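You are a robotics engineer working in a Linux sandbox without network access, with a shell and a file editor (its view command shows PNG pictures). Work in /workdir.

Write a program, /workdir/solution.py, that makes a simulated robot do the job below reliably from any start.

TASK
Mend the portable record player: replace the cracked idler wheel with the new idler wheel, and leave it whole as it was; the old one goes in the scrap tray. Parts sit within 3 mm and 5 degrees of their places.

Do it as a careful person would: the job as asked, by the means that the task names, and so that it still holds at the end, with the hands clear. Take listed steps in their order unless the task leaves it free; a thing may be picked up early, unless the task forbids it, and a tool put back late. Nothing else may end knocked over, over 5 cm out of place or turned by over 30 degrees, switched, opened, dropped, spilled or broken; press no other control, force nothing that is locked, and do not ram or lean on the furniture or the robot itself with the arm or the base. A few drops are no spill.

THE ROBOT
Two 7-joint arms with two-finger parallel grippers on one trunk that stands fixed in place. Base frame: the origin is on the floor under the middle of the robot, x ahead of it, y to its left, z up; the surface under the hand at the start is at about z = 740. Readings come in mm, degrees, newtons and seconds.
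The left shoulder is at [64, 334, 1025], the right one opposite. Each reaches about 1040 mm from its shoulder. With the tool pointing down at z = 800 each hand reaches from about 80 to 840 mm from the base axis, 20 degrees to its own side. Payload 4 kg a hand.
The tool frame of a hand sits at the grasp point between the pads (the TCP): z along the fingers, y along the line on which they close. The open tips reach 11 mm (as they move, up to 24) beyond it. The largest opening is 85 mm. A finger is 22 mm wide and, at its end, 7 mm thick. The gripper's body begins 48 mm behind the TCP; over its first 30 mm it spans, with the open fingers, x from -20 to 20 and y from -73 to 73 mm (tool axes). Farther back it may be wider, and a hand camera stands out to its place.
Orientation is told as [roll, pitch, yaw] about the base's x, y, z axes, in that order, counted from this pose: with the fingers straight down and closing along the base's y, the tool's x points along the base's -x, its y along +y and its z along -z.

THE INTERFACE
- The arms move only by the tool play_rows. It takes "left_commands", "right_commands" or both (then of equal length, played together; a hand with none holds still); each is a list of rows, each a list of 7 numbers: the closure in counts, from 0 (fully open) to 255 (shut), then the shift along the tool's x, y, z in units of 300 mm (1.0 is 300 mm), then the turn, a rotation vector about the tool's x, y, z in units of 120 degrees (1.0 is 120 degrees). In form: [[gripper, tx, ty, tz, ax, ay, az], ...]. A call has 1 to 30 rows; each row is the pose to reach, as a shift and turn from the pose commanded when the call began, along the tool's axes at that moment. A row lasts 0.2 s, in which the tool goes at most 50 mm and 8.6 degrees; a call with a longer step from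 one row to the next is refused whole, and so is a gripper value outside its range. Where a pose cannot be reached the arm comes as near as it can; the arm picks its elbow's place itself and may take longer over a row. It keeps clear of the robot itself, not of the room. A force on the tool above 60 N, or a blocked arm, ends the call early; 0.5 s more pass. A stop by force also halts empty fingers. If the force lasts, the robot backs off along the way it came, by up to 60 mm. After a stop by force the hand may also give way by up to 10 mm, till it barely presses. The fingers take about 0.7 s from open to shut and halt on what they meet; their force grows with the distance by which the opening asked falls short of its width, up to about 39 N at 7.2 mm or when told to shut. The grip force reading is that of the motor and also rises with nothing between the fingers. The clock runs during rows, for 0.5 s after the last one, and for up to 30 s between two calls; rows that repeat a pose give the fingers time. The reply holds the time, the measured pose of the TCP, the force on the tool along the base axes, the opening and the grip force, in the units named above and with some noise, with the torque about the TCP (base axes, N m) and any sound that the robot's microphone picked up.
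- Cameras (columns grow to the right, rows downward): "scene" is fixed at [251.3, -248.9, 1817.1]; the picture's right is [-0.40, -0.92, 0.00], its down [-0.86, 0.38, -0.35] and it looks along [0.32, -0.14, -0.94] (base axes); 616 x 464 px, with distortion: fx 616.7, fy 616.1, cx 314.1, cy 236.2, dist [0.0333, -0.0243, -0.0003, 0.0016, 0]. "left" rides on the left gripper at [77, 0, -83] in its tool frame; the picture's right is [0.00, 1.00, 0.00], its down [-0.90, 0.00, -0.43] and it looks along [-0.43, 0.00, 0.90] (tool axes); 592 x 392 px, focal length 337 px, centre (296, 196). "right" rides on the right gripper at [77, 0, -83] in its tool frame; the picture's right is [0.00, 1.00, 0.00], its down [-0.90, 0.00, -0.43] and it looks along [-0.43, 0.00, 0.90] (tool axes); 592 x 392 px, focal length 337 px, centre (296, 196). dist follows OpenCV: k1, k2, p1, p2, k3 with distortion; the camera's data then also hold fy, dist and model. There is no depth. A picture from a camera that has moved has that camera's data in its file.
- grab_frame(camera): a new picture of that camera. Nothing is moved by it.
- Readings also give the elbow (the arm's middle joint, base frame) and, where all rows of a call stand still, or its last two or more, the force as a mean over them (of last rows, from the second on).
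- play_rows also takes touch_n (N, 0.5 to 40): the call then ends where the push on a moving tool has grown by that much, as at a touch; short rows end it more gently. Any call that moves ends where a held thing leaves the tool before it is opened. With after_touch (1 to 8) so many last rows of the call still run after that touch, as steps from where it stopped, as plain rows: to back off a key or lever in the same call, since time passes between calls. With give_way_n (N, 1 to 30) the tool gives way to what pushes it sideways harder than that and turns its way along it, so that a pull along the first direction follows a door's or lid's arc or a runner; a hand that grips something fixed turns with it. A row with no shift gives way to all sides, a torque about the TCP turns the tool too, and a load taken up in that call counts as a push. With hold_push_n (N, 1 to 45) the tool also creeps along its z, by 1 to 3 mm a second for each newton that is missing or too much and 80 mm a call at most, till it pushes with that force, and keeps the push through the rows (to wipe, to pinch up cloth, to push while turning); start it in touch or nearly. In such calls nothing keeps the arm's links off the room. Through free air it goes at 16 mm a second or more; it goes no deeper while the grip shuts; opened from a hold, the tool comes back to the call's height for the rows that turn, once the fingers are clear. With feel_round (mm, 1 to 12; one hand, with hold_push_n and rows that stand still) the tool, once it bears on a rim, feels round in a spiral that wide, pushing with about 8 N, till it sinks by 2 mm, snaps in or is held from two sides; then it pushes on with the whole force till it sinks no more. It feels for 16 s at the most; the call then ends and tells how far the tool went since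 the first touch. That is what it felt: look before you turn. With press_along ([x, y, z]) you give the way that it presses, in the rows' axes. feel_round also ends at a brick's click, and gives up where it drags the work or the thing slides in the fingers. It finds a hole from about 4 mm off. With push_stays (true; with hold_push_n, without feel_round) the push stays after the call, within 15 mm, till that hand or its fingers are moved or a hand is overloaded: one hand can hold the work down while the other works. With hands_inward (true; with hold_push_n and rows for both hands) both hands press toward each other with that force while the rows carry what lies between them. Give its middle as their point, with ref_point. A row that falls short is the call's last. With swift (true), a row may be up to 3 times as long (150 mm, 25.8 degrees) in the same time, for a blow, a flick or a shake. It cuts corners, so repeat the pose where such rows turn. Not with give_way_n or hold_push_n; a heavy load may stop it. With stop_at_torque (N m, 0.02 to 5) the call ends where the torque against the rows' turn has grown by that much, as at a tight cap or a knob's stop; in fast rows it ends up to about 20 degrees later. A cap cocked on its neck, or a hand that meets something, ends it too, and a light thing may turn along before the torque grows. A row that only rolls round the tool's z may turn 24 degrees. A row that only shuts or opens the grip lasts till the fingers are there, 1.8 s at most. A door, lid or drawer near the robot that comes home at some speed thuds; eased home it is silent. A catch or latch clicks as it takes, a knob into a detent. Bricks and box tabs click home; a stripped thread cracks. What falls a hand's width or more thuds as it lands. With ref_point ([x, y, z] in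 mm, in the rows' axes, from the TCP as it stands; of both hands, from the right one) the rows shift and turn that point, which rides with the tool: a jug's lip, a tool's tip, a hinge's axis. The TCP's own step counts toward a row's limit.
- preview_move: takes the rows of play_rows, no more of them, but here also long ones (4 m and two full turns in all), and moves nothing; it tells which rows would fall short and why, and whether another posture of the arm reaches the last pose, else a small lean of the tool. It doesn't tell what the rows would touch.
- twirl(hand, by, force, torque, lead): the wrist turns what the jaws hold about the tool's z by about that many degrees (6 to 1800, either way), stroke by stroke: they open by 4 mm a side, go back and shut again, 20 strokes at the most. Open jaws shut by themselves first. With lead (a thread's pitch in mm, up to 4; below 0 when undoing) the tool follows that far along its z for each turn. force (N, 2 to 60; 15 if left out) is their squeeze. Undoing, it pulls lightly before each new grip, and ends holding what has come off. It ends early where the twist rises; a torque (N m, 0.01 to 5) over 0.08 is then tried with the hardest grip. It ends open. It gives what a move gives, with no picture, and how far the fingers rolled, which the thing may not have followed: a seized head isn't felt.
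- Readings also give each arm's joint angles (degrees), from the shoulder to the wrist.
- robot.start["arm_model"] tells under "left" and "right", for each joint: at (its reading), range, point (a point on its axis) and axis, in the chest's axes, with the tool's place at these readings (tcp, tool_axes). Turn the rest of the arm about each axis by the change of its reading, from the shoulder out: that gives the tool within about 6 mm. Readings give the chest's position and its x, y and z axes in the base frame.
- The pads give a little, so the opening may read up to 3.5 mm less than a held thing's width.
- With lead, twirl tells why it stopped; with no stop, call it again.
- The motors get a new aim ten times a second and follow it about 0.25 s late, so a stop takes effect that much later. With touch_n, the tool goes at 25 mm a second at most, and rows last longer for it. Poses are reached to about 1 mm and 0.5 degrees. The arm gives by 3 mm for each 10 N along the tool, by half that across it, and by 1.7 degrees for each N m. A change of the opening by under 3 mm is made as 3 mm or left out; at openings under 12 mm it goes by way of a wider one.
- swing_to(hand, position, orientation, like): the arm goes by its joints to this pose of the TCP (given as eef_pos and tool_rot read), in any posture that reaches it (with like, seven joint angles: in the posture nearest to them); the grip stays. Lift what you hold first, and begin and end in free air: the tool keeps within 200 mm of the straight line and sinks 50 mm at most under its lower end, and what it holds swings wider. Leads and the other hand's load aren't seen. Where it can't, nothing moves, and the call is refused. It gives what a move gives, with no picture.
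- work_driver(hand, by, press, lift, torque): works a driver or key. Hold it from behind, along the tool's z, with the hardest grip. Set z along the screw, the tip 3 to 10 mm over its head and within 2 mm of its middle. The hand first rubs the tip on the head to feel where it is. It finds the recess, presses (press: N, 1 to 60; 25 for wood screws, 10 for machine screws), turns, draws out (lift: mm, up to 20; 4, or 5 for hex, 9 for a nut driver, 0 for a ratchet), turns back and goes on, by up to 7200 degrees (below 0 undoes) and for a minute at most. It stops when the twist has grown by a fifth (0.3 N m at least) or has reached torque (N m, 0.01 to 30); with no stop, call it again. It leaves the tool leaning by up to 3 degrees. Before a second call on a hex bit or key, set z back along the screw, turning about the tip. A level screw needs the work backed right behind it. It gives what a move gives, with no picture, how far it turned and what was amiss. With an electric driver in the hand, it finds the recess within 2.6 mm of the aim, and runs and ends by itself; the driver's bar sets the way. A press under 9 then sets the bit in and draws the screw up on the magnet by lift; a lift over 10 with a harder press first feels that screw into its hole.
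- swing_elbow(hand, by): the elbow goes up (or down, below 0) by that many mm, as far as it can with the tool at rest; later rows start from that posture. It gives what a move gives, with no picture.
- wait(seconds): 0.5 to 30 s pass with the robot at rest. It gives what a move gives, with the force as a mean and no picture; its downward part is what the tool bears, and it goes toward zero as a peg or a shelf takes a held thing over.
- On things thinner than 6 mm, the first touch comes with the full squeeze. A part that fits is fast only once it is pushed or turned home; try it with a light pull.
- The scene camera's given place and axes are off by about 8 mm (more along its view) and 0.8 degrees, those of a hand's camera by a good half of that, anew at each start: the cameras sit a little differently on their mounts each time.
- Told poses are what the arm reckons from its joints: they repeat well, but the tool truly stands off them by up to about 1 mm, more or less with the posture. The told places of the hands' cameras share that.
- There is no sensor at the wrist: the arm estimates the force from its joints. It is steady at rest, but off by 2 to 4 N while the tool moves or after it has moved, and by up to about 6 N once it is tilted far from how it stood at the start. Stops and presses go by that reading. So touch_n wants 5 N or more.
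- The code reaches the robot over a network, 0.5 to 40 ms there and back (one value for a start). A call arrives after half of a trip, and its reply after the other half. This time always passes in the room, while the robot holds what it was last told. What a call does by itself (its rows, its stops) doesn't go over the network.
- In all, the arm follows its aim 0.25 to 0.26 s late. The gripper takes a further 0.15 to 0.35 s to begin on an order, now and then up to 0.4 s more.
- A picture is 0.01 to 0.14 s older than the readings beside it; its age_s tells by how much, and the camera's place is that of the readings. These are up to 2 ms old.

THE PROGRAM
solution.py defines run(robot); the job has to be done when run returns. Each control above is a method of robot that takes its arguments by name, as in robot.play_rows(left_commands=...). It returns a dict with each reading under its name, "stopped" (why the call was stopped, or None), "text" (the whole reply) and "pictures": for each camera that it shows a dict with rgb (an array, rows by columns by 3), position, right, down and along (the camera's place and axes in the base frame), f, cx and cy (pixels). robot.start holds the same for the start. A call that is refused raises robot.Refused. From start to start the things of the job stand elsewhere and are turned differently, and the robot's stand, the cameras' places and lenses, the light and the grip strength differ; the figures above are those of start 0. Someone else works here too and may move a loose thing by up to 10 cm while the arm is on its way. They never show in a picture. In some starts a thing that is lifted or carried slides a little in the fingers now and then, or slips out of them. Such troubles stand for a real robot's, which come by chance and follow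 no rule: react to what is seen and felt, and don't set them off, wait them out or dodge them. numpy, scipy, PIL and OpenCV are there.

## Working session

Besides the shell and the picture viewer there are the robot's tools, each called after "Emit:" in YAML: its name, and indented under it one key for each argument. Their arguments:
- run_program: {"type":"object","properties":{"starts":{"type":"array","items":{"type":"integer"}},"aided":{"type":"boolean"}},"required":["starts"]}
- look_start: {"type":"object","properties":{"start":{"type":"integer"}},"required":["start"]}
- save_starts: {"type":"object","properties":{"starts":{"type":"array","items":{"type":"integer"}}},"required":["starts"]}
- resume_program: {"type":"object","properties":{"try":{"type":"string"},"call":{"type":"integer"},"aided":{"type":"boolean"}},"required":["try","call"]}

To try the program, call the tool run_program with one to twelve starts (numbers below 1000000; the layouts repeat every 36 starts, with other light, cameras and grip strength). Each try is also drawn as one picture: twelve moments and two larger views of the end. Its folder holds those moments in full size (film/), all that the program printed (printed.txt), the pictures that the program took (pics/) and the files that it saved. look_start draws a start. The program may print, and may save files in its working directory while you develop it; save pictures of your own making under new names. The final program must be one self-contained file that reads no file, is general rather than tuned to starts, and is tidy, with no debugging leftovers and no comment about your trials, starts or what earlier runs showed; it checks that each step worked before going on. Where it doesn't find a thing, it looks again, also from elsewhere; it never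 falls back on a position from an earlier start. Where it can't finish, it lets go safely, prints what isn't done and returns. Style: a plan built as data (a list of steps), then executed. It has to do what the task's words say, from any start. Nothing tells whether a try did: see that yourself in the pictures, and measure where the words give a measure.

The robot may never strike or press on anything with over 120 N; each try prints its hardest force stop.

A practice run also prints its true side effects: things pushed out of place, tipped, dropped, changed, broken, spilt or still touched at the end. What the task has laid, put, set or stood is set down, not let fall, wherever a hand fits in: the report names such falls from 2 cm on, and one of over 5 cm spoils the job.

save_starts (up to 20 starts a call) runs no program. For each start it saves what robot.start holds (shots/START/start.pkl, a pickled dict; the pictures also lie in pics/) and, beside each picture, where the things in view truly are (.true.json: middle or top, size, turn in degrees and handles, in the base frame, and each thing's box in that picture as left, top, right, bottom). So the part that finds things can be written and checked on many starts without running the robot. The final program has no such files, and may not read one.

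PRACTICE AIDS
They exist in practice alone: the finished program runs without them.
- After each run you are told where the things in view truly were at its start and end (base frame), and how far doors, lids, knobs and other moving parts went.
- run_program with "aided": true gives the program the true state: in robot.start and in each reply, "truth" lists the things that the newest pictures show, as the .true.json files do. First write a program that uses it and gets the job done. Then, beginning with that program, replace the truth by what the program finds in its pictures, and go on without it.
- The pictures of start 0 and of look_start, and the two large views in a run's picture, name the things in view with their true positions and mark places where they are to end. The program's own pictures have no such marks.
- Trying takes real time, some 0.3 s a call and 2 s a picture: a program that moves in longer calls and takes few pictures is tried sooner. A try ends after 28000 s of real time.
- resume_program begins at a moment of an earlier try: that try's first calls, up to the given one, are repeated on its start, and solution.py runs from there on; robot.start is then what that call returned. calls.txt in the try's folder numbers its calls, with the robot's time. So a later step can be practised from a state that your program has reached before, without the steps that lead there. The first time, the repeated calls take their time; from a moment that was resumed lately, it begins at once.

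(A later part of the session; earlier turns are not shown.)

```bash
cd /workdir && ls && wc -l src/*.py src_v1/*.py && cat mk.sh && cat src/a_head.py src/b_shapes.py
```

```text
base.py
cal.pkl
cal0.py
cal1.py
cal2.py
cal3.pkl
dev.py
dim.py
e1.py
e2.py
e3.py
e4.py
e5.py
e6.py
ed.py
final.py
mk.sh
mont.py
off.py
ov.py
pics
rect0.py
runs
shots
show.py
solution.py
src
src_v1
start0
t1.py
t10.py
t11.py
t12.py
t13.py
t2.py
t3.py
t4.py
t5.py
t6.py
t7.py
t8.py
t9.py
tab.py
    87 src/a_head.py
   105 src/b_shapes.py
   247 src/c_vision.py
   162 src/d_hand.py
   104 src/e_ground.py
   468 src/f_job.py
    41 src/g_plan.py
    81 src_v1/a_head.py
   100 src_v1/b_shapes.py
   221 src_v1/c_vision.py
   127 src_v1/d_hand.py
    81 src_v1/e_ground.py
   468 src_v1/f_job.py
    41 src_v1/g_plan.py
  2333 total
#!/bin/bash
cd /workdir; cat src/[a-g]_*.py > final.py
if [ "$1" = final ]; then cp final.py solution.py; else cat final.py dev.py $1 > solution.py; fi
python3 -c "exec(open('/workdir/final.py').read())" && wc -l final.py
"""Mend the portable record player: swap its cracked idler wheel for the new one.

The right hand does the work and finds everything with its own camera, by fitting
the outlines of the parts to the edges in its pictures.  Units: mm, degrees, newtons.
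"""
from dataclasses import dataclass, field

import cv2
import numpy as np
from scipy.ndimage import (binary_closing, binary_dilation, binary_opening, distance_transform_edt, label,
                           map_coordinates)
from scipy.spatial.transform import Rotation

UP = np.array([0.0, 0.0, 1.0])
LIGHT, YELLOW, RED = range(3)          # colour channels in which an edge shows


class Trouble(Exception):
    """A step went wrong in a way that looking and trying again may mend."""


def turn(rotation_vector):
    return Rotation.from_rotvec(rotation_vector, degrees=True).as_matrix()


def heading(degrees):
    return np.array([np.cos(np.radians(degrees)), np.sin(np.radians(degrees)), 0.0])


def unit(vectors):
    return vectors / (np.linalg.norm(vectors, axis=-1, keepdims=True) + 1e-9)


def gap(a, b):
    """Level distance between two points."""
    return float(np.hypot(a[0] - b[0], a[1] - b[1]))


def at_height(point, z):
    return np.array([point[0], point[1], z], float)


def tip_reach(opening):
    """How far the fingertips stand beyond the TCP at this opening."""
    return float(np.interp(opening, [0, 22, 36, 44, 60, 85], [24.0, 23.9, 22.7, 21.7, 18.6, 10.8]))


@dataclass
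class Pose:
    """Where a thing's foot is and how its axes lie; score is the share of its outline that was seen."""
    place: np.ndarray
    axes: np.ndarray = field(default_factory=lambda: np.eye(3))
    score: float = 0.0

    def outward(self, points):
        return self.place + np.asarray(points, float) @ self.axes.T

    def inward(self, points):
        return (np.asarray(points, float) - self.place) @ self.axes

    def carry(self, inner):
        return Pose(self.outward(inner.place), self.axes @ inner.axes, inner.score)

    def relate(self, outer):
        return Pose(self.inward(outer.place), self.axes.T @ outer.axes, outer.score)

    def nudged(self, change, axes):
        """Shifted along these axes and turned about them."""
        return Pose(self.place + axes @ change[:3], turn(axes @ change[3:6]) @ self.axes, self.score)

    def raised(self, by):
        return Pose(self.place + by * UP, self.axes, self.score)

    @property
    def yaw(self):
        return float(np.degrees(np.arctan2(self.axes[1, 0], self.axes[0, 0])))

    @property
    def tilt(self):
        return float(np.degrees(np.arccos(np.clip(self.axes[2, 2], -1, 1))))

    @property
    def hinge(self):
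        """The level line about which it is tilted."""
        return heading(np.degrees(np.arctan2(self.axes[1, 2], self.axes[0, 2])) + 90)


# ---------------------------------------------------------------- outlines
# An outline is a list of pieces.  Given the eye in the thing's own frame, a piece
# gives rows of: point, direction along the edge, outward direction, channel, and
# the sign of the channel's step going outward (0: either way).

BOTTOM, SIDE, BEVEL, TOP = -90, 0, 45, 90              # faces of a round thing, by the rise of their normals


def edge_rows(points, along, outward, channel, sign):
    columns = [np.broadcast_to(c, points.shape) for c in (points, along, outward)]
    return np.hstack(columns + [np.broadcast_to([channel, sign], (len(points), 2))])


def ring(radius, z, channel, sign, count, faces=(), at=(0, 0)):
    """A circle round the axis.  With faces, it shows where just one of them is turned to the eye."""
    angles = (np.arange(count) + 0.5) * 2 * np.pi / count
    radial = np.stack([np.cos(angles), np.sin(angles), 0 * angles], 1)
    normals = [radial * np.cos(np.radians(face)) + UP * np.sin(np.radians(face)) for face in faces]
    points = np.array([*at, z]) + radius * radial
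    rows = edge_rows(points, np.cross(UP, radial), sum(normals) if len(faces) > 1 else radial, channel, sign)

    def piece(eye):
        return rows[sum(((eye - points) * normal).sum(1) > 0 for normal in normals) == 1] if faces else rows
    return piece


def wall(radius, low, high, channel, sign, count, at=(0, 0)):
    """The two side edges of an upright cylinder."""
    def piece(eye):
        toward = eye[:2] - at
        if np.hypot(*toward) < radius + 0.15 * abs(eye[2] - high):
            return np.zeros((0, 11))
        middle = np.degrees(np.arctan2(toward[1], toward[0]))
        spread = np.degrees(np.arccos(radius / np.hypot(*toward)))
        axis = np.linspace([*at, low], [*at, high], count + 2)[1:-1]
        sides = [heading(middle + spread), heading(middle - spread)]
        return np.vstack([edge_rows(axis + radius * s, UP, s, channel, sign) for s in sides])
    return piece


def line(start, end, channel, sign, count, side=None):
    """A level edge whose outside lies to the right of start -> end."""
    points = np.linspace(start, end, count).astype(float)
    along = unit(points[-1] - points[0])
    outward = np.cross(along, UP)
    rows = edge_rows(points, along, outward, channel, sign)

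    def piece(eye):
        near = (eye - points[0]) @ outward > 0
        return rows if side is None or near == (side == "near") else rows[:0]
    return piece


def frame(middle, half, corner, z, channel, sign, count, side=None):
    """The straight parts of a level rectangle with rounded corners."""
    pieces = []
    for k in range(4):
        outward, along = heading(90 * k), heading(90 * k + 90)
        centre = np.array([*middle, z]) + half[k % 2] * outward
        reach = (half[1 - k % 2] - corner) * along
        pieces.append(line(centre - reach, centre + reach, channel, sign, count, side))
    return pieces


def box_points(x, y, z):
    return np.array([[a, b, c] for a in x for b in y for c in z], float)


def drum_points(radius, heights, at=(0, 0)):
    return np.array([[*at, z] + radius * heading(a) for a in range(0, 360, 15) for z in heights])


# The player's frame: origin on the table under the spindle, x toward the tone arm.
BODY_MIDDLE, BODY_HALF = (40.0, -5.0), (150.0, 110.0)
DECK, CAP_TOP = 75.0, 129.6
PIN, PULLEY = (40.0, -40.0), (13.4, -48.8)
TRAY_HALF, TRAY_FLOOR, TRAY_RIM = (65.0, 50.0), 4.0, 30.0

PLAYER_SOLIDS = [
    box_points((-110, 190), (-115, 105), (0, DECK)), box_points((125, 180), (-100, 100), (DECK, 124)),
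    drum_points(11, (DECK, 96)), drum_points(4, (DECK, 124)), drum_points(4, (DECK, 91), at=PULLEY),
    drum_points(3, (DECK, 93), at=PIN)]
TRAY_SOLIDS = [box_points(x, y, (0, TRAY_RIM)) for x, y in (
    ((-65, 65), (47, 50)), ((-65, 65), (-50, -47)), ((62, 65), (-50, 50)), ((-65, -62), (-50, 50)))]

PLAYER_EDGES = frame(BODY_MIDDLE, (142.3, 102.2), 10, 73.0, RED, 1, 24)
TRAY_EDGES = (frame((0, 0), (64.5, 49.5), 10, TRAY_RIM, RED, -1, 12, "far")
              + frame((0, 0), (64.5, 49.5), 10, 1.0, RED, -1, 12, "near"))
MAT_EDGES = [
    ring(79.0, 22.0, LIGHT, 1, 96, [SIDE]), ring(79.0, 23.0, LIGHT, 1, 96, [SIDE, TOP]),
    ring(26.0, 23.0, LIGHT, -1, 48, [SIDE])]
PLATTER_EDGES = MAT_EDGES + [ring(4.0, 34.0, LIGHT, 1, 20), ring(18.5, 34.0, LIGHT, -1, 40, [SIDE, TOP])]
CAP_EDGES = [
    ring(10.6, 0.0, LIGHT, 1, 32, [BOTTOM, SIDE]), wall(10.6, 0.0, 15.3, LIGHT, 1, 4),
    ring(10.6, 15.3, LIGHT, 1, 32, [SIDE, BEVEL]), ring(9.0, 17.0, LIGHT, 1, 32, [BEVEL, TOP]),
    ring(4.0, 0.0, LIGHT, 1, 14, [BOTTOM])]


def wheel_edges(brass):
    """The outline of an idler wheel; brass is the channel in which its disc stands out from its tyre."""
    return [ring(21.9, 0.0, LIGHT, 1, 20, [BOTTOM, SIDE]), ring(21.9, 8.6, LIGHT, 1, 20, [SIDE, TOP]),
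            ring(17.5, 9.0, brass, -1, 48, [TOP]), ring(3.2, 13.0, brass, 1, 14, [TOP]),
            ring(17.5, 0.0, brass, -1, 48, [BOTTOM]), ring(3.2, 0.0, brass, 1, 14, [BOTTOM])]
```

```bash
cd /workdir && cat src/c_vision.py src/d_hand.py
```

```text
# ---------------------------------------------------------------- vision

def camera_pose(picture):
    axes = np.stack([picture[k] for k in ("right", "down", "along")], 1)
    return Pose(np.array(picture["position"], float), Rotation.from_matrix(axes).as_matrix())


class View:
    """A picture of the hand camera, with the hand's pose when it was taken."""

    def __init__(self, picture, tool, camera, opening, mount):
        self.tool, self.told, self.opening = tool, tool.carry(camera), opening
        self.focal = np.array([picture["f"], picture.get("fy", picture["f"])], float)
        self.centre = np.array([picture["cx"], picture["cy"]], float) - 0.5
        rgb = np.asarray(picture["rgb"], np.float32)
        if picture.get("dist") is not None:
            matrix = np.diag([*self.focal, 1.0])
            matrix[:2, 2] = self.centre
            rgb = cv2.undistort(rgb, matrix, np.array(picture["dist"], float))
        self.rgb = cv2.GaussianBlur(rgb, (0, 0), 0.7)
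        r, g, b = np.moveaxis(self.rgb, 2, 0)
        self.channels = np.stack([(r + g + b) / 3, (r + g) / 2 - b, r - g])
        self.slope_cache = {}
        self.set_mount(mount)
        self.clear = np.ones(rgb.shape[:2], np.uint8)
        self.hide_fingers()

    def set_mount(self, mount):
        """Put the camera where it truly sits: a shift and a turn from its told pose."""
        self.camera = self.told.carry(Pose(np.array(mount[:3]), turn(mount[3:6])))

    def hide(self, points):
        hull = cv2.convexHull(np.int32(np.clip(self.project(points), -3000, 3000)))
        cv2.fillConvexPoly(self.clear, hull, 0)

    def hide_fingers(self):
        pad, tip = self.opening / 2, tip_reach(self.opening)
        for side in (1, -1):
            finger = np.vstack([box_points((-12, 12), (pad - 1.5, pad + 9), (tip + 2,)),
                                box_points((-15, 17), (pad - 1.5, pad + 23), (tip - 22, tip - 60))])
            knuckle = box_points((-20, 21), (pad - 4, pad + 45), (tip - 44, tip - 70))
            for points in (finger, knuckle):
                self.hide(self.tool.outward(points * [1, side, 1]))

    def project(self, points):
        seen = self.camera.inward(points)
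        return self.centre + self.focal * seen[..., :2] / np.maximum(seen[..., 2:], 1.0)

    def in_line_with(self, point, z):
        """The point at this height that shows where the given one does."""
        ray = point - self.camera.place
        return self.camera.place + ray * (z - self.camera.place[2]) / ray[2]

    def shows(self, pixels, margin=3):
        height, width = self.clear.shape
        u, v = np.moveaxis(np.rint(pixels).astype(int), -1, 0)
        inside = (u >= margin) & (v >= margin) & (u < width - margin) & (v < height - margin)
        return inside & (self.clear[np.clip(v, 0, height - 1), np.clip(u, 0, width - 1)] > 0)

    def colours(self, points):
        """The colours of those of the points that show."""
        pixels = self.project(points)
        u, v = np.rint(pixels[self.shows(pixels)]).astype(int).T
        return self.rgb[v, u]

    def outline(self, edges, pose):
        """The outline's points, their pixels, their outward normals there, channels and signs."""
        eye = pose.inward(self.camera.place)
        rows = np.vstack([piece(eye) for piece in edges])
        points = rows[:, :3]
        pixels, ahead, beyond = (self.project(pose.outward(points + step))
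                                 for step in (0, 0.1 * rows[:, 3:6], 0.1 * rows[:, 6:9]))
        normals = unit((ahead - pixels)[:, ::-1] * [1, -1])
        normals *= np.where(((beyond - pixels) * normals).sum(1) < 0, -1, 1)[:, None]
        return points, pixels, normals, rows[:, 9].astype(int), rows[:, 10]

    def slopes(self, grain):
        """Gradients of the channels that depend little on the light, none longer than one."""
        if grain not in self.slope_cache:
            r, g, b = np.moveaxis(np.log(cv2.GaussianBlur(self.rgb, (0, 0), 0.75 * grain) + 14), 2, 0)
            fields = []
            for image, faint in (((r + g + b) / 3, 0.05), ((r + g) / 2 - b, 0.03), (r - g, 0.02)):
                slope = np.stack(np.gradient(image)[::-1], -1) * grain
                fields.append(slope / np.sqrt((slope ** 2).sum(-1, keepdims=True) + faint ** 2))
            self.slope_cache[grain] = np.stack(fields)
        return self.slope_cache[grain]

    def match(self, edges, pose, reach):
        """Look for the edge across each visible point of the outline, up to reach pixels away."""
        everything = self.outline(edges, pose)
        visible = self.shows(everything[1])
        points, pixels, normals, channel, sign = (a[visible] for a in everything)
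        steps = np.arange(-reach - 1.0, reach + 1.01, 0.5)
        probes = pixels[:, None] + steps[:, None] * normals[:, None]
        where = [np.broadcast_to(channel[:, None], probes.shape[:2]), probes[..., 1], probes[..., 0]]
        values = map_coordinates(self.channels, where, order=1, mode="nearest")
        rise = values[:, 3:] - values[:, :-3]
        rise = np.where(sign[:, None] == 0, abs(rise), rise * sign[:, None])
        offsets = steps[:-3] + 0.75
        peaks = (rise[:, 1:-1] >= rise[:, :-2]) & (rise[:, 1:-1] > rise[:, 2:])
        merit = np.where(peaks, rise[:, 1:-1], 0) / (1 + (offsets[1:-1] / reach) ** 2)
        rows, best = np.arange(len(points)), merit.argmax(1) + 1
        before, top, after = (rise[rows, best + k] for k in (-1, 0, 1))
        shift = offsets[best] + 0.25 * (before - after) / np.minimum(before - 2 * top + after, -1e-6)
        where = [np.zeros(len(points)), pixels[:, 1], pixels[:, 0]]
        brightness = map_coordinates(self.channels, where, order=1, mode="nearest")
        found = (merit.max(1) > 0) & (top > 2.5 + 0.03 * brightness)
        spots = pixels + shift[:, None] * normals
        return Match(self, points[found], spots[found], normals[found], len(points), len(visible))


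@dataclass
class Match:
    """Points of an outline, paired with the edge spots found for them in a view."""
    view: View
    points: np.ndarray
    spots: np.ndarray
    normals: np.ndarray
    visible: int
    total: int

    def misses(self, pose):
        return ((self.view.project(pose.outward(self.points)) - self.spots) * self.normals).sum(1)


def solve(misses, start, spread, tolerance):
    """Robust least squares; spread tells how far each unknown may stray from zero (0: held)."""
    values, free = np.array(start, float), np.flatnonzero(spread)
    stiffness = np.diag(1 / np.asarray(spread, float)[free] ** 2)
    for _ in range(4):
        now = misses(values)
        slopes = np.stack([(misses(values + 0.01 * np.eye(len(values))[k]) - now) / 0.01 for k in free], 1)
        weighted = slopes.T / (1 + (now / tolerance) ** 2) ** 2
        values[free] -= np.linalg.solve(weighted @ slopes + stiffness, weighted @ now + stiffness @ values[free])
    return values


SLIDE = (30, 30, 0, 0, 0, 0)           # freedoms of a fit: shifts, then turns
SLIDE_AND_TURN = (30, 30, 0, 0, 0, 10)
SHIFT = (30, 30, 30, 0, 0, 0)
SHIFT_AND_TIP = (30, 30, 30, 10, 10, 0)
FREE = (30, 30, 30, 10, 10, 10)
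ON_THE_PADS = (10, 0.3, 10, 0, 2, 0)
STILL = (0.01, 0.01, 0, 0, 0, 0)


def count_hits(matches, pose):
    """How many points of the outline lie on edges, and how many show.  One view of three may be blocked."""
    counts = [((abs(m.misses(pose)) < 1.2).sum(), m.visible) for m in matches if m.visible]
    counts.sort(key=lambda count: count[0] / count[1])
    return np.sum([(0, 0)] + counts[len(counts) // 3:], 0)


def fit(views, edges, guess, freedoms=SLIDE, reach=6, axes=np.eye(3)):
    """The pose near the guess at which the outline lies best on the edges of the views."""
    change = np.zeros(6)
    for span in (reach, max(reach / 2, 3), 3, 2):
        matches = [view.match(edges, guess.nudged(change, axes), span) for view in views]
        change = solve(lambda c: np.concatenate([m.misses(guess.nudged(c, axes)) for m in matches]),
                       change, freedoms, span / 2)
    pose = guess.nudged(change, axes)
    hits, visible = count_hits(matches, pose)
    pose.score = hits / max(visible, 0.5 * matches[0].total)
    return pose


def evidence(views, edges, pose):
    """Hits less misses: unlike the score, that gives credit for marks which show in this pose alone."""
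    matches = [view.match(edges, pose, 2) for view in views]
    return sum(2 * (abs(m.misses(pose)) < 1.0).sum() - m.visible for m in matches)


def scan(view, edges, middle, radius, turns=(np.eye(3),), grain=1.5, keep=4):
    """The most promising poses of an outline in a level square round middle."""
    slopes, best = view.slopes(grain), []
    height, width = view.clear.shape
    count = int(np.ceil(radius / 60))
    half = radius / count
    middles = (2 * np.arange(count) + 1 - count) * half
    for tile in middle + box_points(middles, middles, (0,)):
        pixel = view.project(tile)
        scale = np.linalg.norm(tile - view.camera.place) / view.focal[0]
        if (abs(pixel - view.centre) > view.centre + 1.5 * half / scale + 60).any():
            continue
        steps = np.linspace(-half, half, int(2 * half / (0.9 * grain * scale)) + 2)
        shifts = np.stack([*np.meshgrid(steps, steps), np.zeros((len(steps),) * 2)], -1).reshape(-1, 3)
        for axes in turns:
            pose = Pose(tile, axes)
            points, _, normals, channel, sign = view.outline(edges, pose)
            pixels = view.project(pose.outward(points) + shifts[:, None])
            visible = view.shows(pixels)
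            u, v = np.moveaxis(np.clip(np.rint(pixels).astype(int), 0, [width - 1, height - 1]), -1, 0)
            agreement = (slopes[channel, v, u] * normals).sum(-1) * sign * visible
            scores = agreement.sum(1) / np.maximum(visible.sum(1), 0.7 * len(points))
            best.append(Pose(tile + shifts[scores.argmax()], axes, scores.max()))
    chosen = []
    for pose in sorted(best, key=lambda p: -p.score):
        if len(chosen) < keep and all(gap(pose.place, other.place) > 10 for other in chosen):
            chosen.append(pose)
    return chosen


def detect(views, edges, middle, radius, turns=(np.eye(3),), grain=1.5, freedoms=SLIDE):
    """Poses of an outline near middle, with the one that fits all the views best first."""
    guesses = [guess for view in views for guess in scan(view, edges, middle, radius, turns, grain)]
    return sorted((fit(views, edges, guess, freedoms, 2 + 2 * grain) for guess in guesses), key=lambda p: -p.score)


def colour_at(views, points):
    seen = np.vstack([view.colours(points) for view in views])
    return np.median(seen, 0) + 1 if len(seen) else np.full(3, np.nan)


def yaws(low, high, step):
    return [turn(angle * UP) for angle in np.arange(low, high, step)]


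def tipped(*tilts):
    """Axes of a round thing that is tipped by these angles, to all sides."""
    return [turn(tilt * heading(side)) for tilt in tilts for side in range(0, 360, 30 if tilt % 180 else 360)]


def calibrate(views, platter):
    """The camera's mount and the platter's pose, from views of the platter from several sides."""
    values = np.zeros(9)

    def misses(v):
        for view in views:
            view.set_mount(v[:6])
        return np.concatenate([m.misses(Pose(platter.place + v[6:])) for m in matches])

    own_poses = []
    for view in views:
        view.set_mount(values[:6])
        found = [pose for rise in (-16, -8, 0, 8, 16)
                 for pose in detect([view], MAT_EDGES, platter.place + rise * UP, 26, grain=3, freedoms=SHIFT_AND_TIP)]
        own_poses.append(max(found, key=lambda pose: pose.score, default=Pose(platter.place)))
    matches = [view.match(MAT_EDGES, pose, 2) for view, pose in zip(views, own_poses) if pose.score > 0.5]
    if len(matches) < len(views) - 1:
        raise Trouble("the platter shows too badly to check the camera on it")
    for tolerance in (30, 5, 1.5, 1.0):
        values = solve(misses, values, (6, 6, 6, 0.4, 0.4, 0.4, 30, 30, 0), tolerance)
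    if np.median(abs(misses(values))) > 0.8:
        raise Trouble("the views of the platter disagree")
    return values[:6], Pose(platter.place + values[6:])


# ---------------------------------------------------------------- the hand

DOWN = np.diag([-1.0, 1.0, -1.0])
UPPER_ARM, FOREARM, ARM_REACH = 420.0, 314.0, 712.0
LEANS = -45.0, 70.0                    # how far the hand can lean over the table: camera down, camera up
LIGHT_TOUCH = 6.0


def attitude(yaw, lean=0.0):
    """The tool's axes: fingers down, turned by yaw, leaning about the line on which they close."""
    return turn(yaw * UP) @ DOWN @ turn([0, lean, 0])


def wrist_yaw(axes):
    """The tool's yaw, counted the way round that the wrist can turn."""
    return (np.degrees(np.arctan2(-axes[0, 1], axes[1, 1])) + 35) % 360 - 35


def angle_between(a, b):
    return float(np.degrees(Rotation.from_matrix(a.T @ b).magnitude()))


def level_lean(hold):
    """The lean of the hand at which a thing that it holds like this would be upright."""
    return (np.degrees(np.arctan2(hold.axes[0, 2], -hold.axes[2, 2])) + 165) % 360 - 165


def blend(start, end, share):
    """A pose on the way from start to end."""
    low, high = wrist_yaw(start.axes), wrist_yaw(end.axes)
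    first, last = turn(-low * UP) @ start.axes, turn(-high * UP) @ end.axes
    rest = Rotation.from_matrix(first.T @ last).as_rotvec(degrees=True)
    return Pose(start.place + share * (end.place - start.place),
                turn((low + share * (high - low)) * UP) @ first @ turn(share * rest))


def between(start, end, step):
    """Poses that lead from start to end in steps that a row allows."""
    angle = 10 * angle_between(start.axes, blend(start, end, 0.1).axes)
    count = int(np.ceil(max(np.linalg.norm(end.place - start.place) / step, angle / 7.2, 1)))
    return [blend(start, end, (k + 1) / count) for k in range(count)]


def finger_points(opening):
    pad, tip = opening / 2, tip_reach(opening)
    side = np.vstack([box_points((-11, 0, 11), (pad, pad + 7), (tip,)),
                      box_points((-13, 0, 13), (pad, pad + 10, pad + 20), (tip - 24,))])
    return np.vstack([side, side * [1, -1, 1]])


def hand_points(opening):
    """Points all over the fingers, the knuckles, the camera and the wrist, in the tool's frame."""
    return np.vstack([finger_points(opening), box_points((-20, 0, 20), np.linspace(-73, 73, 7), (-48,)),
                      box_points((50, 76, 102), (-22, 0, 22), (-82,)), box_points((60, 82), (-45, 0, 45), (-145,)),
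                      drum_points(40, np.arange(-105, -340, -45))[::3]])


class Hand:
    """One arm, its gripper and its camera."""

    def __init__(self, robot, side):
        self.robot, self.side, self.reply = robot, side, robot.start
        self.closure, self.sounds, self.mount = 0.0, [], np.zeros(6)
        model = robot.start["arm_model"][side]
        self.shoulder = np.add(robot.start["chest position"], model["point"][1])
        self.camera = self.tool.relate(camera_pose(robot.start["pictures"][side]))
        self.wrist = np.linalg.norm(np.subtract(model["point"][5], model["tcp"]))

    @property
    def tool(self):
        turned = Rotation.from_euler("xyz", self.reply[self.side + "_tool_rot"], degrees=True)
        return Pose(np.array(self.reply[self.side + "_eef_pos"], float), turned.as_matrix() @ DOWN)

    @property
    def opening(self):
        return self.reply[self.side + "_gripper_width"]

    @property
    def push(self):
        return self.reply[self.side + "_contact_force"][2]

    @property
    def is_twisted(self):
        """Whether the shoulder is near a place where it locks or comes to its end."""
        swivel, lift = self.reply[self.side + "_joint angles"][:2]
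        return lift < 8 or abs(swivel) > 120

    def bearing(self, place):
        return np.degrees(np.arctan2(place[1] - self.shoulder[1], place[0] - self.shoulder[0]))

    def yaws_at(self, place):
        """The yaws that the wrist allows there."""
        return np.arange(max(0, self.bearing(place) + 15), min(305, self.bearing(place) + 330), 10)

    def can_reach(self, tool):
        """Whether the arm is long enough for this pose, and the wrist can turn and bend so far."""
        arm, yaws = tool.outward([0, 0, -self.wrist]) - self.shoulder, self.yaws_at(tool.place)
        span = np.linalg.norm(arm)
        if not (300 < span < ARM_REACH and yaws[0] - 5 < wrist_yaw(tool.axes) < yaws[-1] + 5):
            return False
        ahead = (span ** 2 + UPPER_ARM ** 2 - FOREARM ** 2) / (2 * span)
        elbow = ahead * unit(arm) + np.sqrt(UPPER_ARM ** 2 - ahead ** 2) * unit(UP - arm * arm[2] / span ** 2)
        return unit(arm - elbow) @ tool.axes[:, 2] > np.cos(np.radians(110))

    def is_at(self, pose, tolerance):
        return max(np.linalg.norm(self.tool.place - pose.place), angle_between(self.tool.axes, pose.axes)) < tolerance

    def within_reach(self, tool):
        """This pose, drawn level toward the shoulder as far as the arm's length asks."""
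        arm = tool.outward([0, 0, -self.wrist]) - self.shoulder
        excess = np.hypot(*arm[:2]) - np.sqrt(max(ARM_REACH ** 2 - arm[2] ** 2, 0))
        return Pose(tool.place - max(excess, 0) * unit(at_height(arm, 0)), tool.axes)

    def play(self, poses, **guards):
        """One call through these poses; tells why it was stopped, if it was."""
        steps = [self.tool.relate(pose) for pose in poses]
        rows = [[self.closure, *(step.place / 300), *(Rotation.from_matrix(step.axes).as_rotvec(degrees=True) / 120)]
                for step in steps]
        self.reply = self.robot.play_rows(**{self.side + "_commands": np.array(rows).tolist()}, **guards)
        self.sounds += [line for line in self.reply["text"].splitlines() if line.startswith("heard")]
        return self.reply["stopped"]

    def move(self, *stations, step=40.0, **guards):
        """Go through the stations.  With a guard, tells whether that stopped the hand."""
        poses = [self.tool]
        for station in stations:
            poses += between(poses[-1], station, step)
        poses = poses[1:] + ([] if guards else poses[-1:] * 2)
        while poses:
            rows = [pose for pose in poses[:30] if abs(wrist_yaw(pose.axes) - wrist_yaw(self.tool.axes)) < 165]
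            stopped = self.play(rows, **guards)
            if stopped:
                if guards:
                    return True
                raise Trouble(f"the arm was stopped: {stopped}")
            if not self.is_at(rows[-1], 6):
                # The arm gives under a load, so a move that begins under one ends short.
                if self.play(between(self.tool, rows[-1], step)[:30], **guards) or not self.is_at(rows[-1], 6):
                    raise Trouble("the arm falls short")
            poses = poses[len(rows):]
        return False

    def shift(self, by, **options):
        return self.move(Pose(self.tool.place + by, self.tool.axes), **options)

    def swing(self, place, yaw):
        """Go by the joints to this place, into an easy posture with the elbow up."""
        like = [self.bearing(place) + 20, 25, 30, 75, -10, 90, yaw - self.bearing(place) - 170]
        self.reply = self.robot.swing_to(hand=self.side, position=[float(x) for x in place],
                                         orientation=[0, 0, float(yaw)], like=[float(x) for x in like])

    def set_opening(self, width, wait=True):
        """Without wait, the fingers go there during the next move."""
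        self.closure = float(np.clip((85 - width) * 3, 0, 255))
        if wait:
            self.play([self.tool] * 2)

    def look(self):
        picture = self.robot.grab_frame(camera=self.side)["pictures"][self.side]
        return View(picture, self.tool, self.camera, self.opening, self.mount)
```

```bash
cd /workdir && cat src/e_ground.py
```

```text
# ---------------------------------------------------------------- the table

class Ground:
    """A grid over the table: which cells are bare, which are strange, and on which of those things may stand."""
    CELL = 4.0
    TALLEST = 270.0                    # what is allowed for a strange thing
    HEADROOM = 16.0                    # under what is carried

    def __init__(self, level, views, known):
        """Bare table is the smooth patch of each picture that reaches round the known things."""
        self.level = level
        axes = np.arange(100, 1200, self.CELL), np.arange(-1200, 500, self.CELL), [level]
        self.cells = np.stack(np.meshgrid(*axes, indexing="ij"), -1)[:, :, 0]
        self.bare = np.zeros(self.cells.shape[:2], bool)
        away = self.distance_to(self.relief(known) > 0)
        seeds = (away > 20) & (away < 80)
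        sightings = [self.patches(view, known) for view in views]
        for seen in sightings + sightings[::-1]:
            votes = np.bincount(seen[(seeds | self.bare) & (seen > 0)], minlength=1)
            if votes.max() > 150:
                self.bare |= seen == votes.argmax()
        self.bare = binary_closing(self.bare, iterations=2)
        self.strange = binary_opening(~self.bare & (away > 45), iterations=3)
        self.built_on = self.strange & (np.cumsum(self.bare, 0) * self.CELL > 100)

    def patches(self, view, known):
        """For each cell the number of the smooth patch that it lies in; 0 where it doesn't show."""
        for corners in known:
            view.hide(corners)
        steep = np.linalg.norm(view.slopes(1.5), axis=-1).max(0) > 0.5
        numbers = label(~binary_dilation(steep) & (view.clear > 0))[0]
        pixels = view.project(self.cells)
        u, v = np.moveaxis(np.clip(np.rint(pixels).astype(int), 0, np.array(numbers.shape[::-1]) - 1), -1, 0)
        return np.where(view.shows(pixels), numbers[v, u], 0)

    def index(self, points):
        cells = np.rint((points[..., :2] - self.cells[0, 0, :2]) / self.CELL)
        return np.clip(cells, 0, np.array(self.bare.shape) - 1).astype(np.int32)

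    def under(self, grid, points):
        return grid[tuple(np.moveaxis(self.index(points), -1, 0))]

    def relief(self, solids):
        """The height over the table of these convex solids, each given by its corners."""
        heights = np.zeros(self.bare.shape, np.float32)
        for corners in sorted(solids, key=lambda c: c[:, 2].max()):
            hull = cv2.convexHull(self.index(corners)[:, ::-1].copy())
            cv2.fillConvexPoly(heights, hull, float(corners[:, 2].max() - self.level))
        return heights

    def widened(self, heights, margin):
        disc = cv2.getStructuringElement(cv2.MORPH_ELLIPSE, (2 * round(margin / self.CELL) + 1,) * 2)
        return cv2.dilate(np.float32(heights), disc)

    def depths(self, heights, points):
        """How deep each point lies under these heights."""
        return self.level + self.under(heights, points) - points[..., 2]

    def distance_to(self, cells):
        return distance_transform_edt(~cells) * self.CELL

    def roomy_spots(self, radius, solids, near, usable):
        """Spots with bare table all round a disc of this radius, each with its cost, the best first."""
        room = self.distance_to(~self.bare | (self.relief(solids) > 0)) - radius
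        costs = 0.08 * np.linalg.norm(self.cells - near, axis=-1) - np.minimum(room, 75)
        costs[(room < 8) | ~usable(self.cells)] = np.inf
        spots = []
        while len(spots) < 12 and np.isfinite(costs.min()):
            spot = self.cells[np.unravel_index(costs.argmin(), costs.shape)]
            spots.append((spot, costs.min()))
            costs[np.linalg.norm(self.cells - spot, axis=-1) < 60] = np.inf
        if not spots:
            raise Trouble("there is no room on the table")
        return spots

    def crowding(self, tools, points, solids):
        """For each pose of the hand a cost for how deep its points come into things, or how near to them."""
        heights, points = self.relief(solids), np.array([tool.outward(points) for tool in tools])
        layers = ((1.0, heights, 3), (0.1, heights, 14), (0.005, heights, 40),
                  (0.3, self.built_on * self.TALLEST / 2, 4), (0.03, self.built_on * self.TALLEST, 14))
        return sum(weight * np.clip(self.depths(self.widened(tops, margin), points), 0, 30).sum(1)
                   for weight, tops, margin in layers)

    def skyline(self, solids, spared=()):
        """The heights that a moving hand keeps above.  Strange things don't count within the spared solids."""
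        built_on = self.built_on & (self.widened(self.relief(spared), 20) == 0)
        return self.widened(np.maximum(self.relief(solids), built_on * self.TALLEST), 18) + self.HEADROOM

    def lowest_way(self, ways, points, solids):
        """Of these ways with the same ends, the one that keeps lowest and best off the table's edge, with its heights."""
        start, goal = ways[0][0], ways[0][-1]
        skyline = self.skyline(solids, [start.outward(points), goal.outward(points)])
        peril = np.maximum(110 - self.distance_to(self.strange), 0)
        choices = []
        for way in ways:
            places = np.array([pose.place for pose in way])
            floors = places[:, 2] + self.depths(skyline, np.array([pose.outward(points) for pose in way])).max(1)
            floors = np.r_[start.place[2], maximum_filter1d(floors, 3), goal.place[2]]
            heights = np.minimum(np.maximum.accumulate(floors), np.maximum.accumulate(floors[::-1])[::-1])[1:-1]
            cost = (heights - self.level + 2 * self.under(peril, places)).sum()
            choices.append((cost, [pose.raised(z - pose.place[2]) for pose, z in zip(way, heights)]))
        return min(choices, key=lambda choice: choice[0])[1] + [goal]
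```

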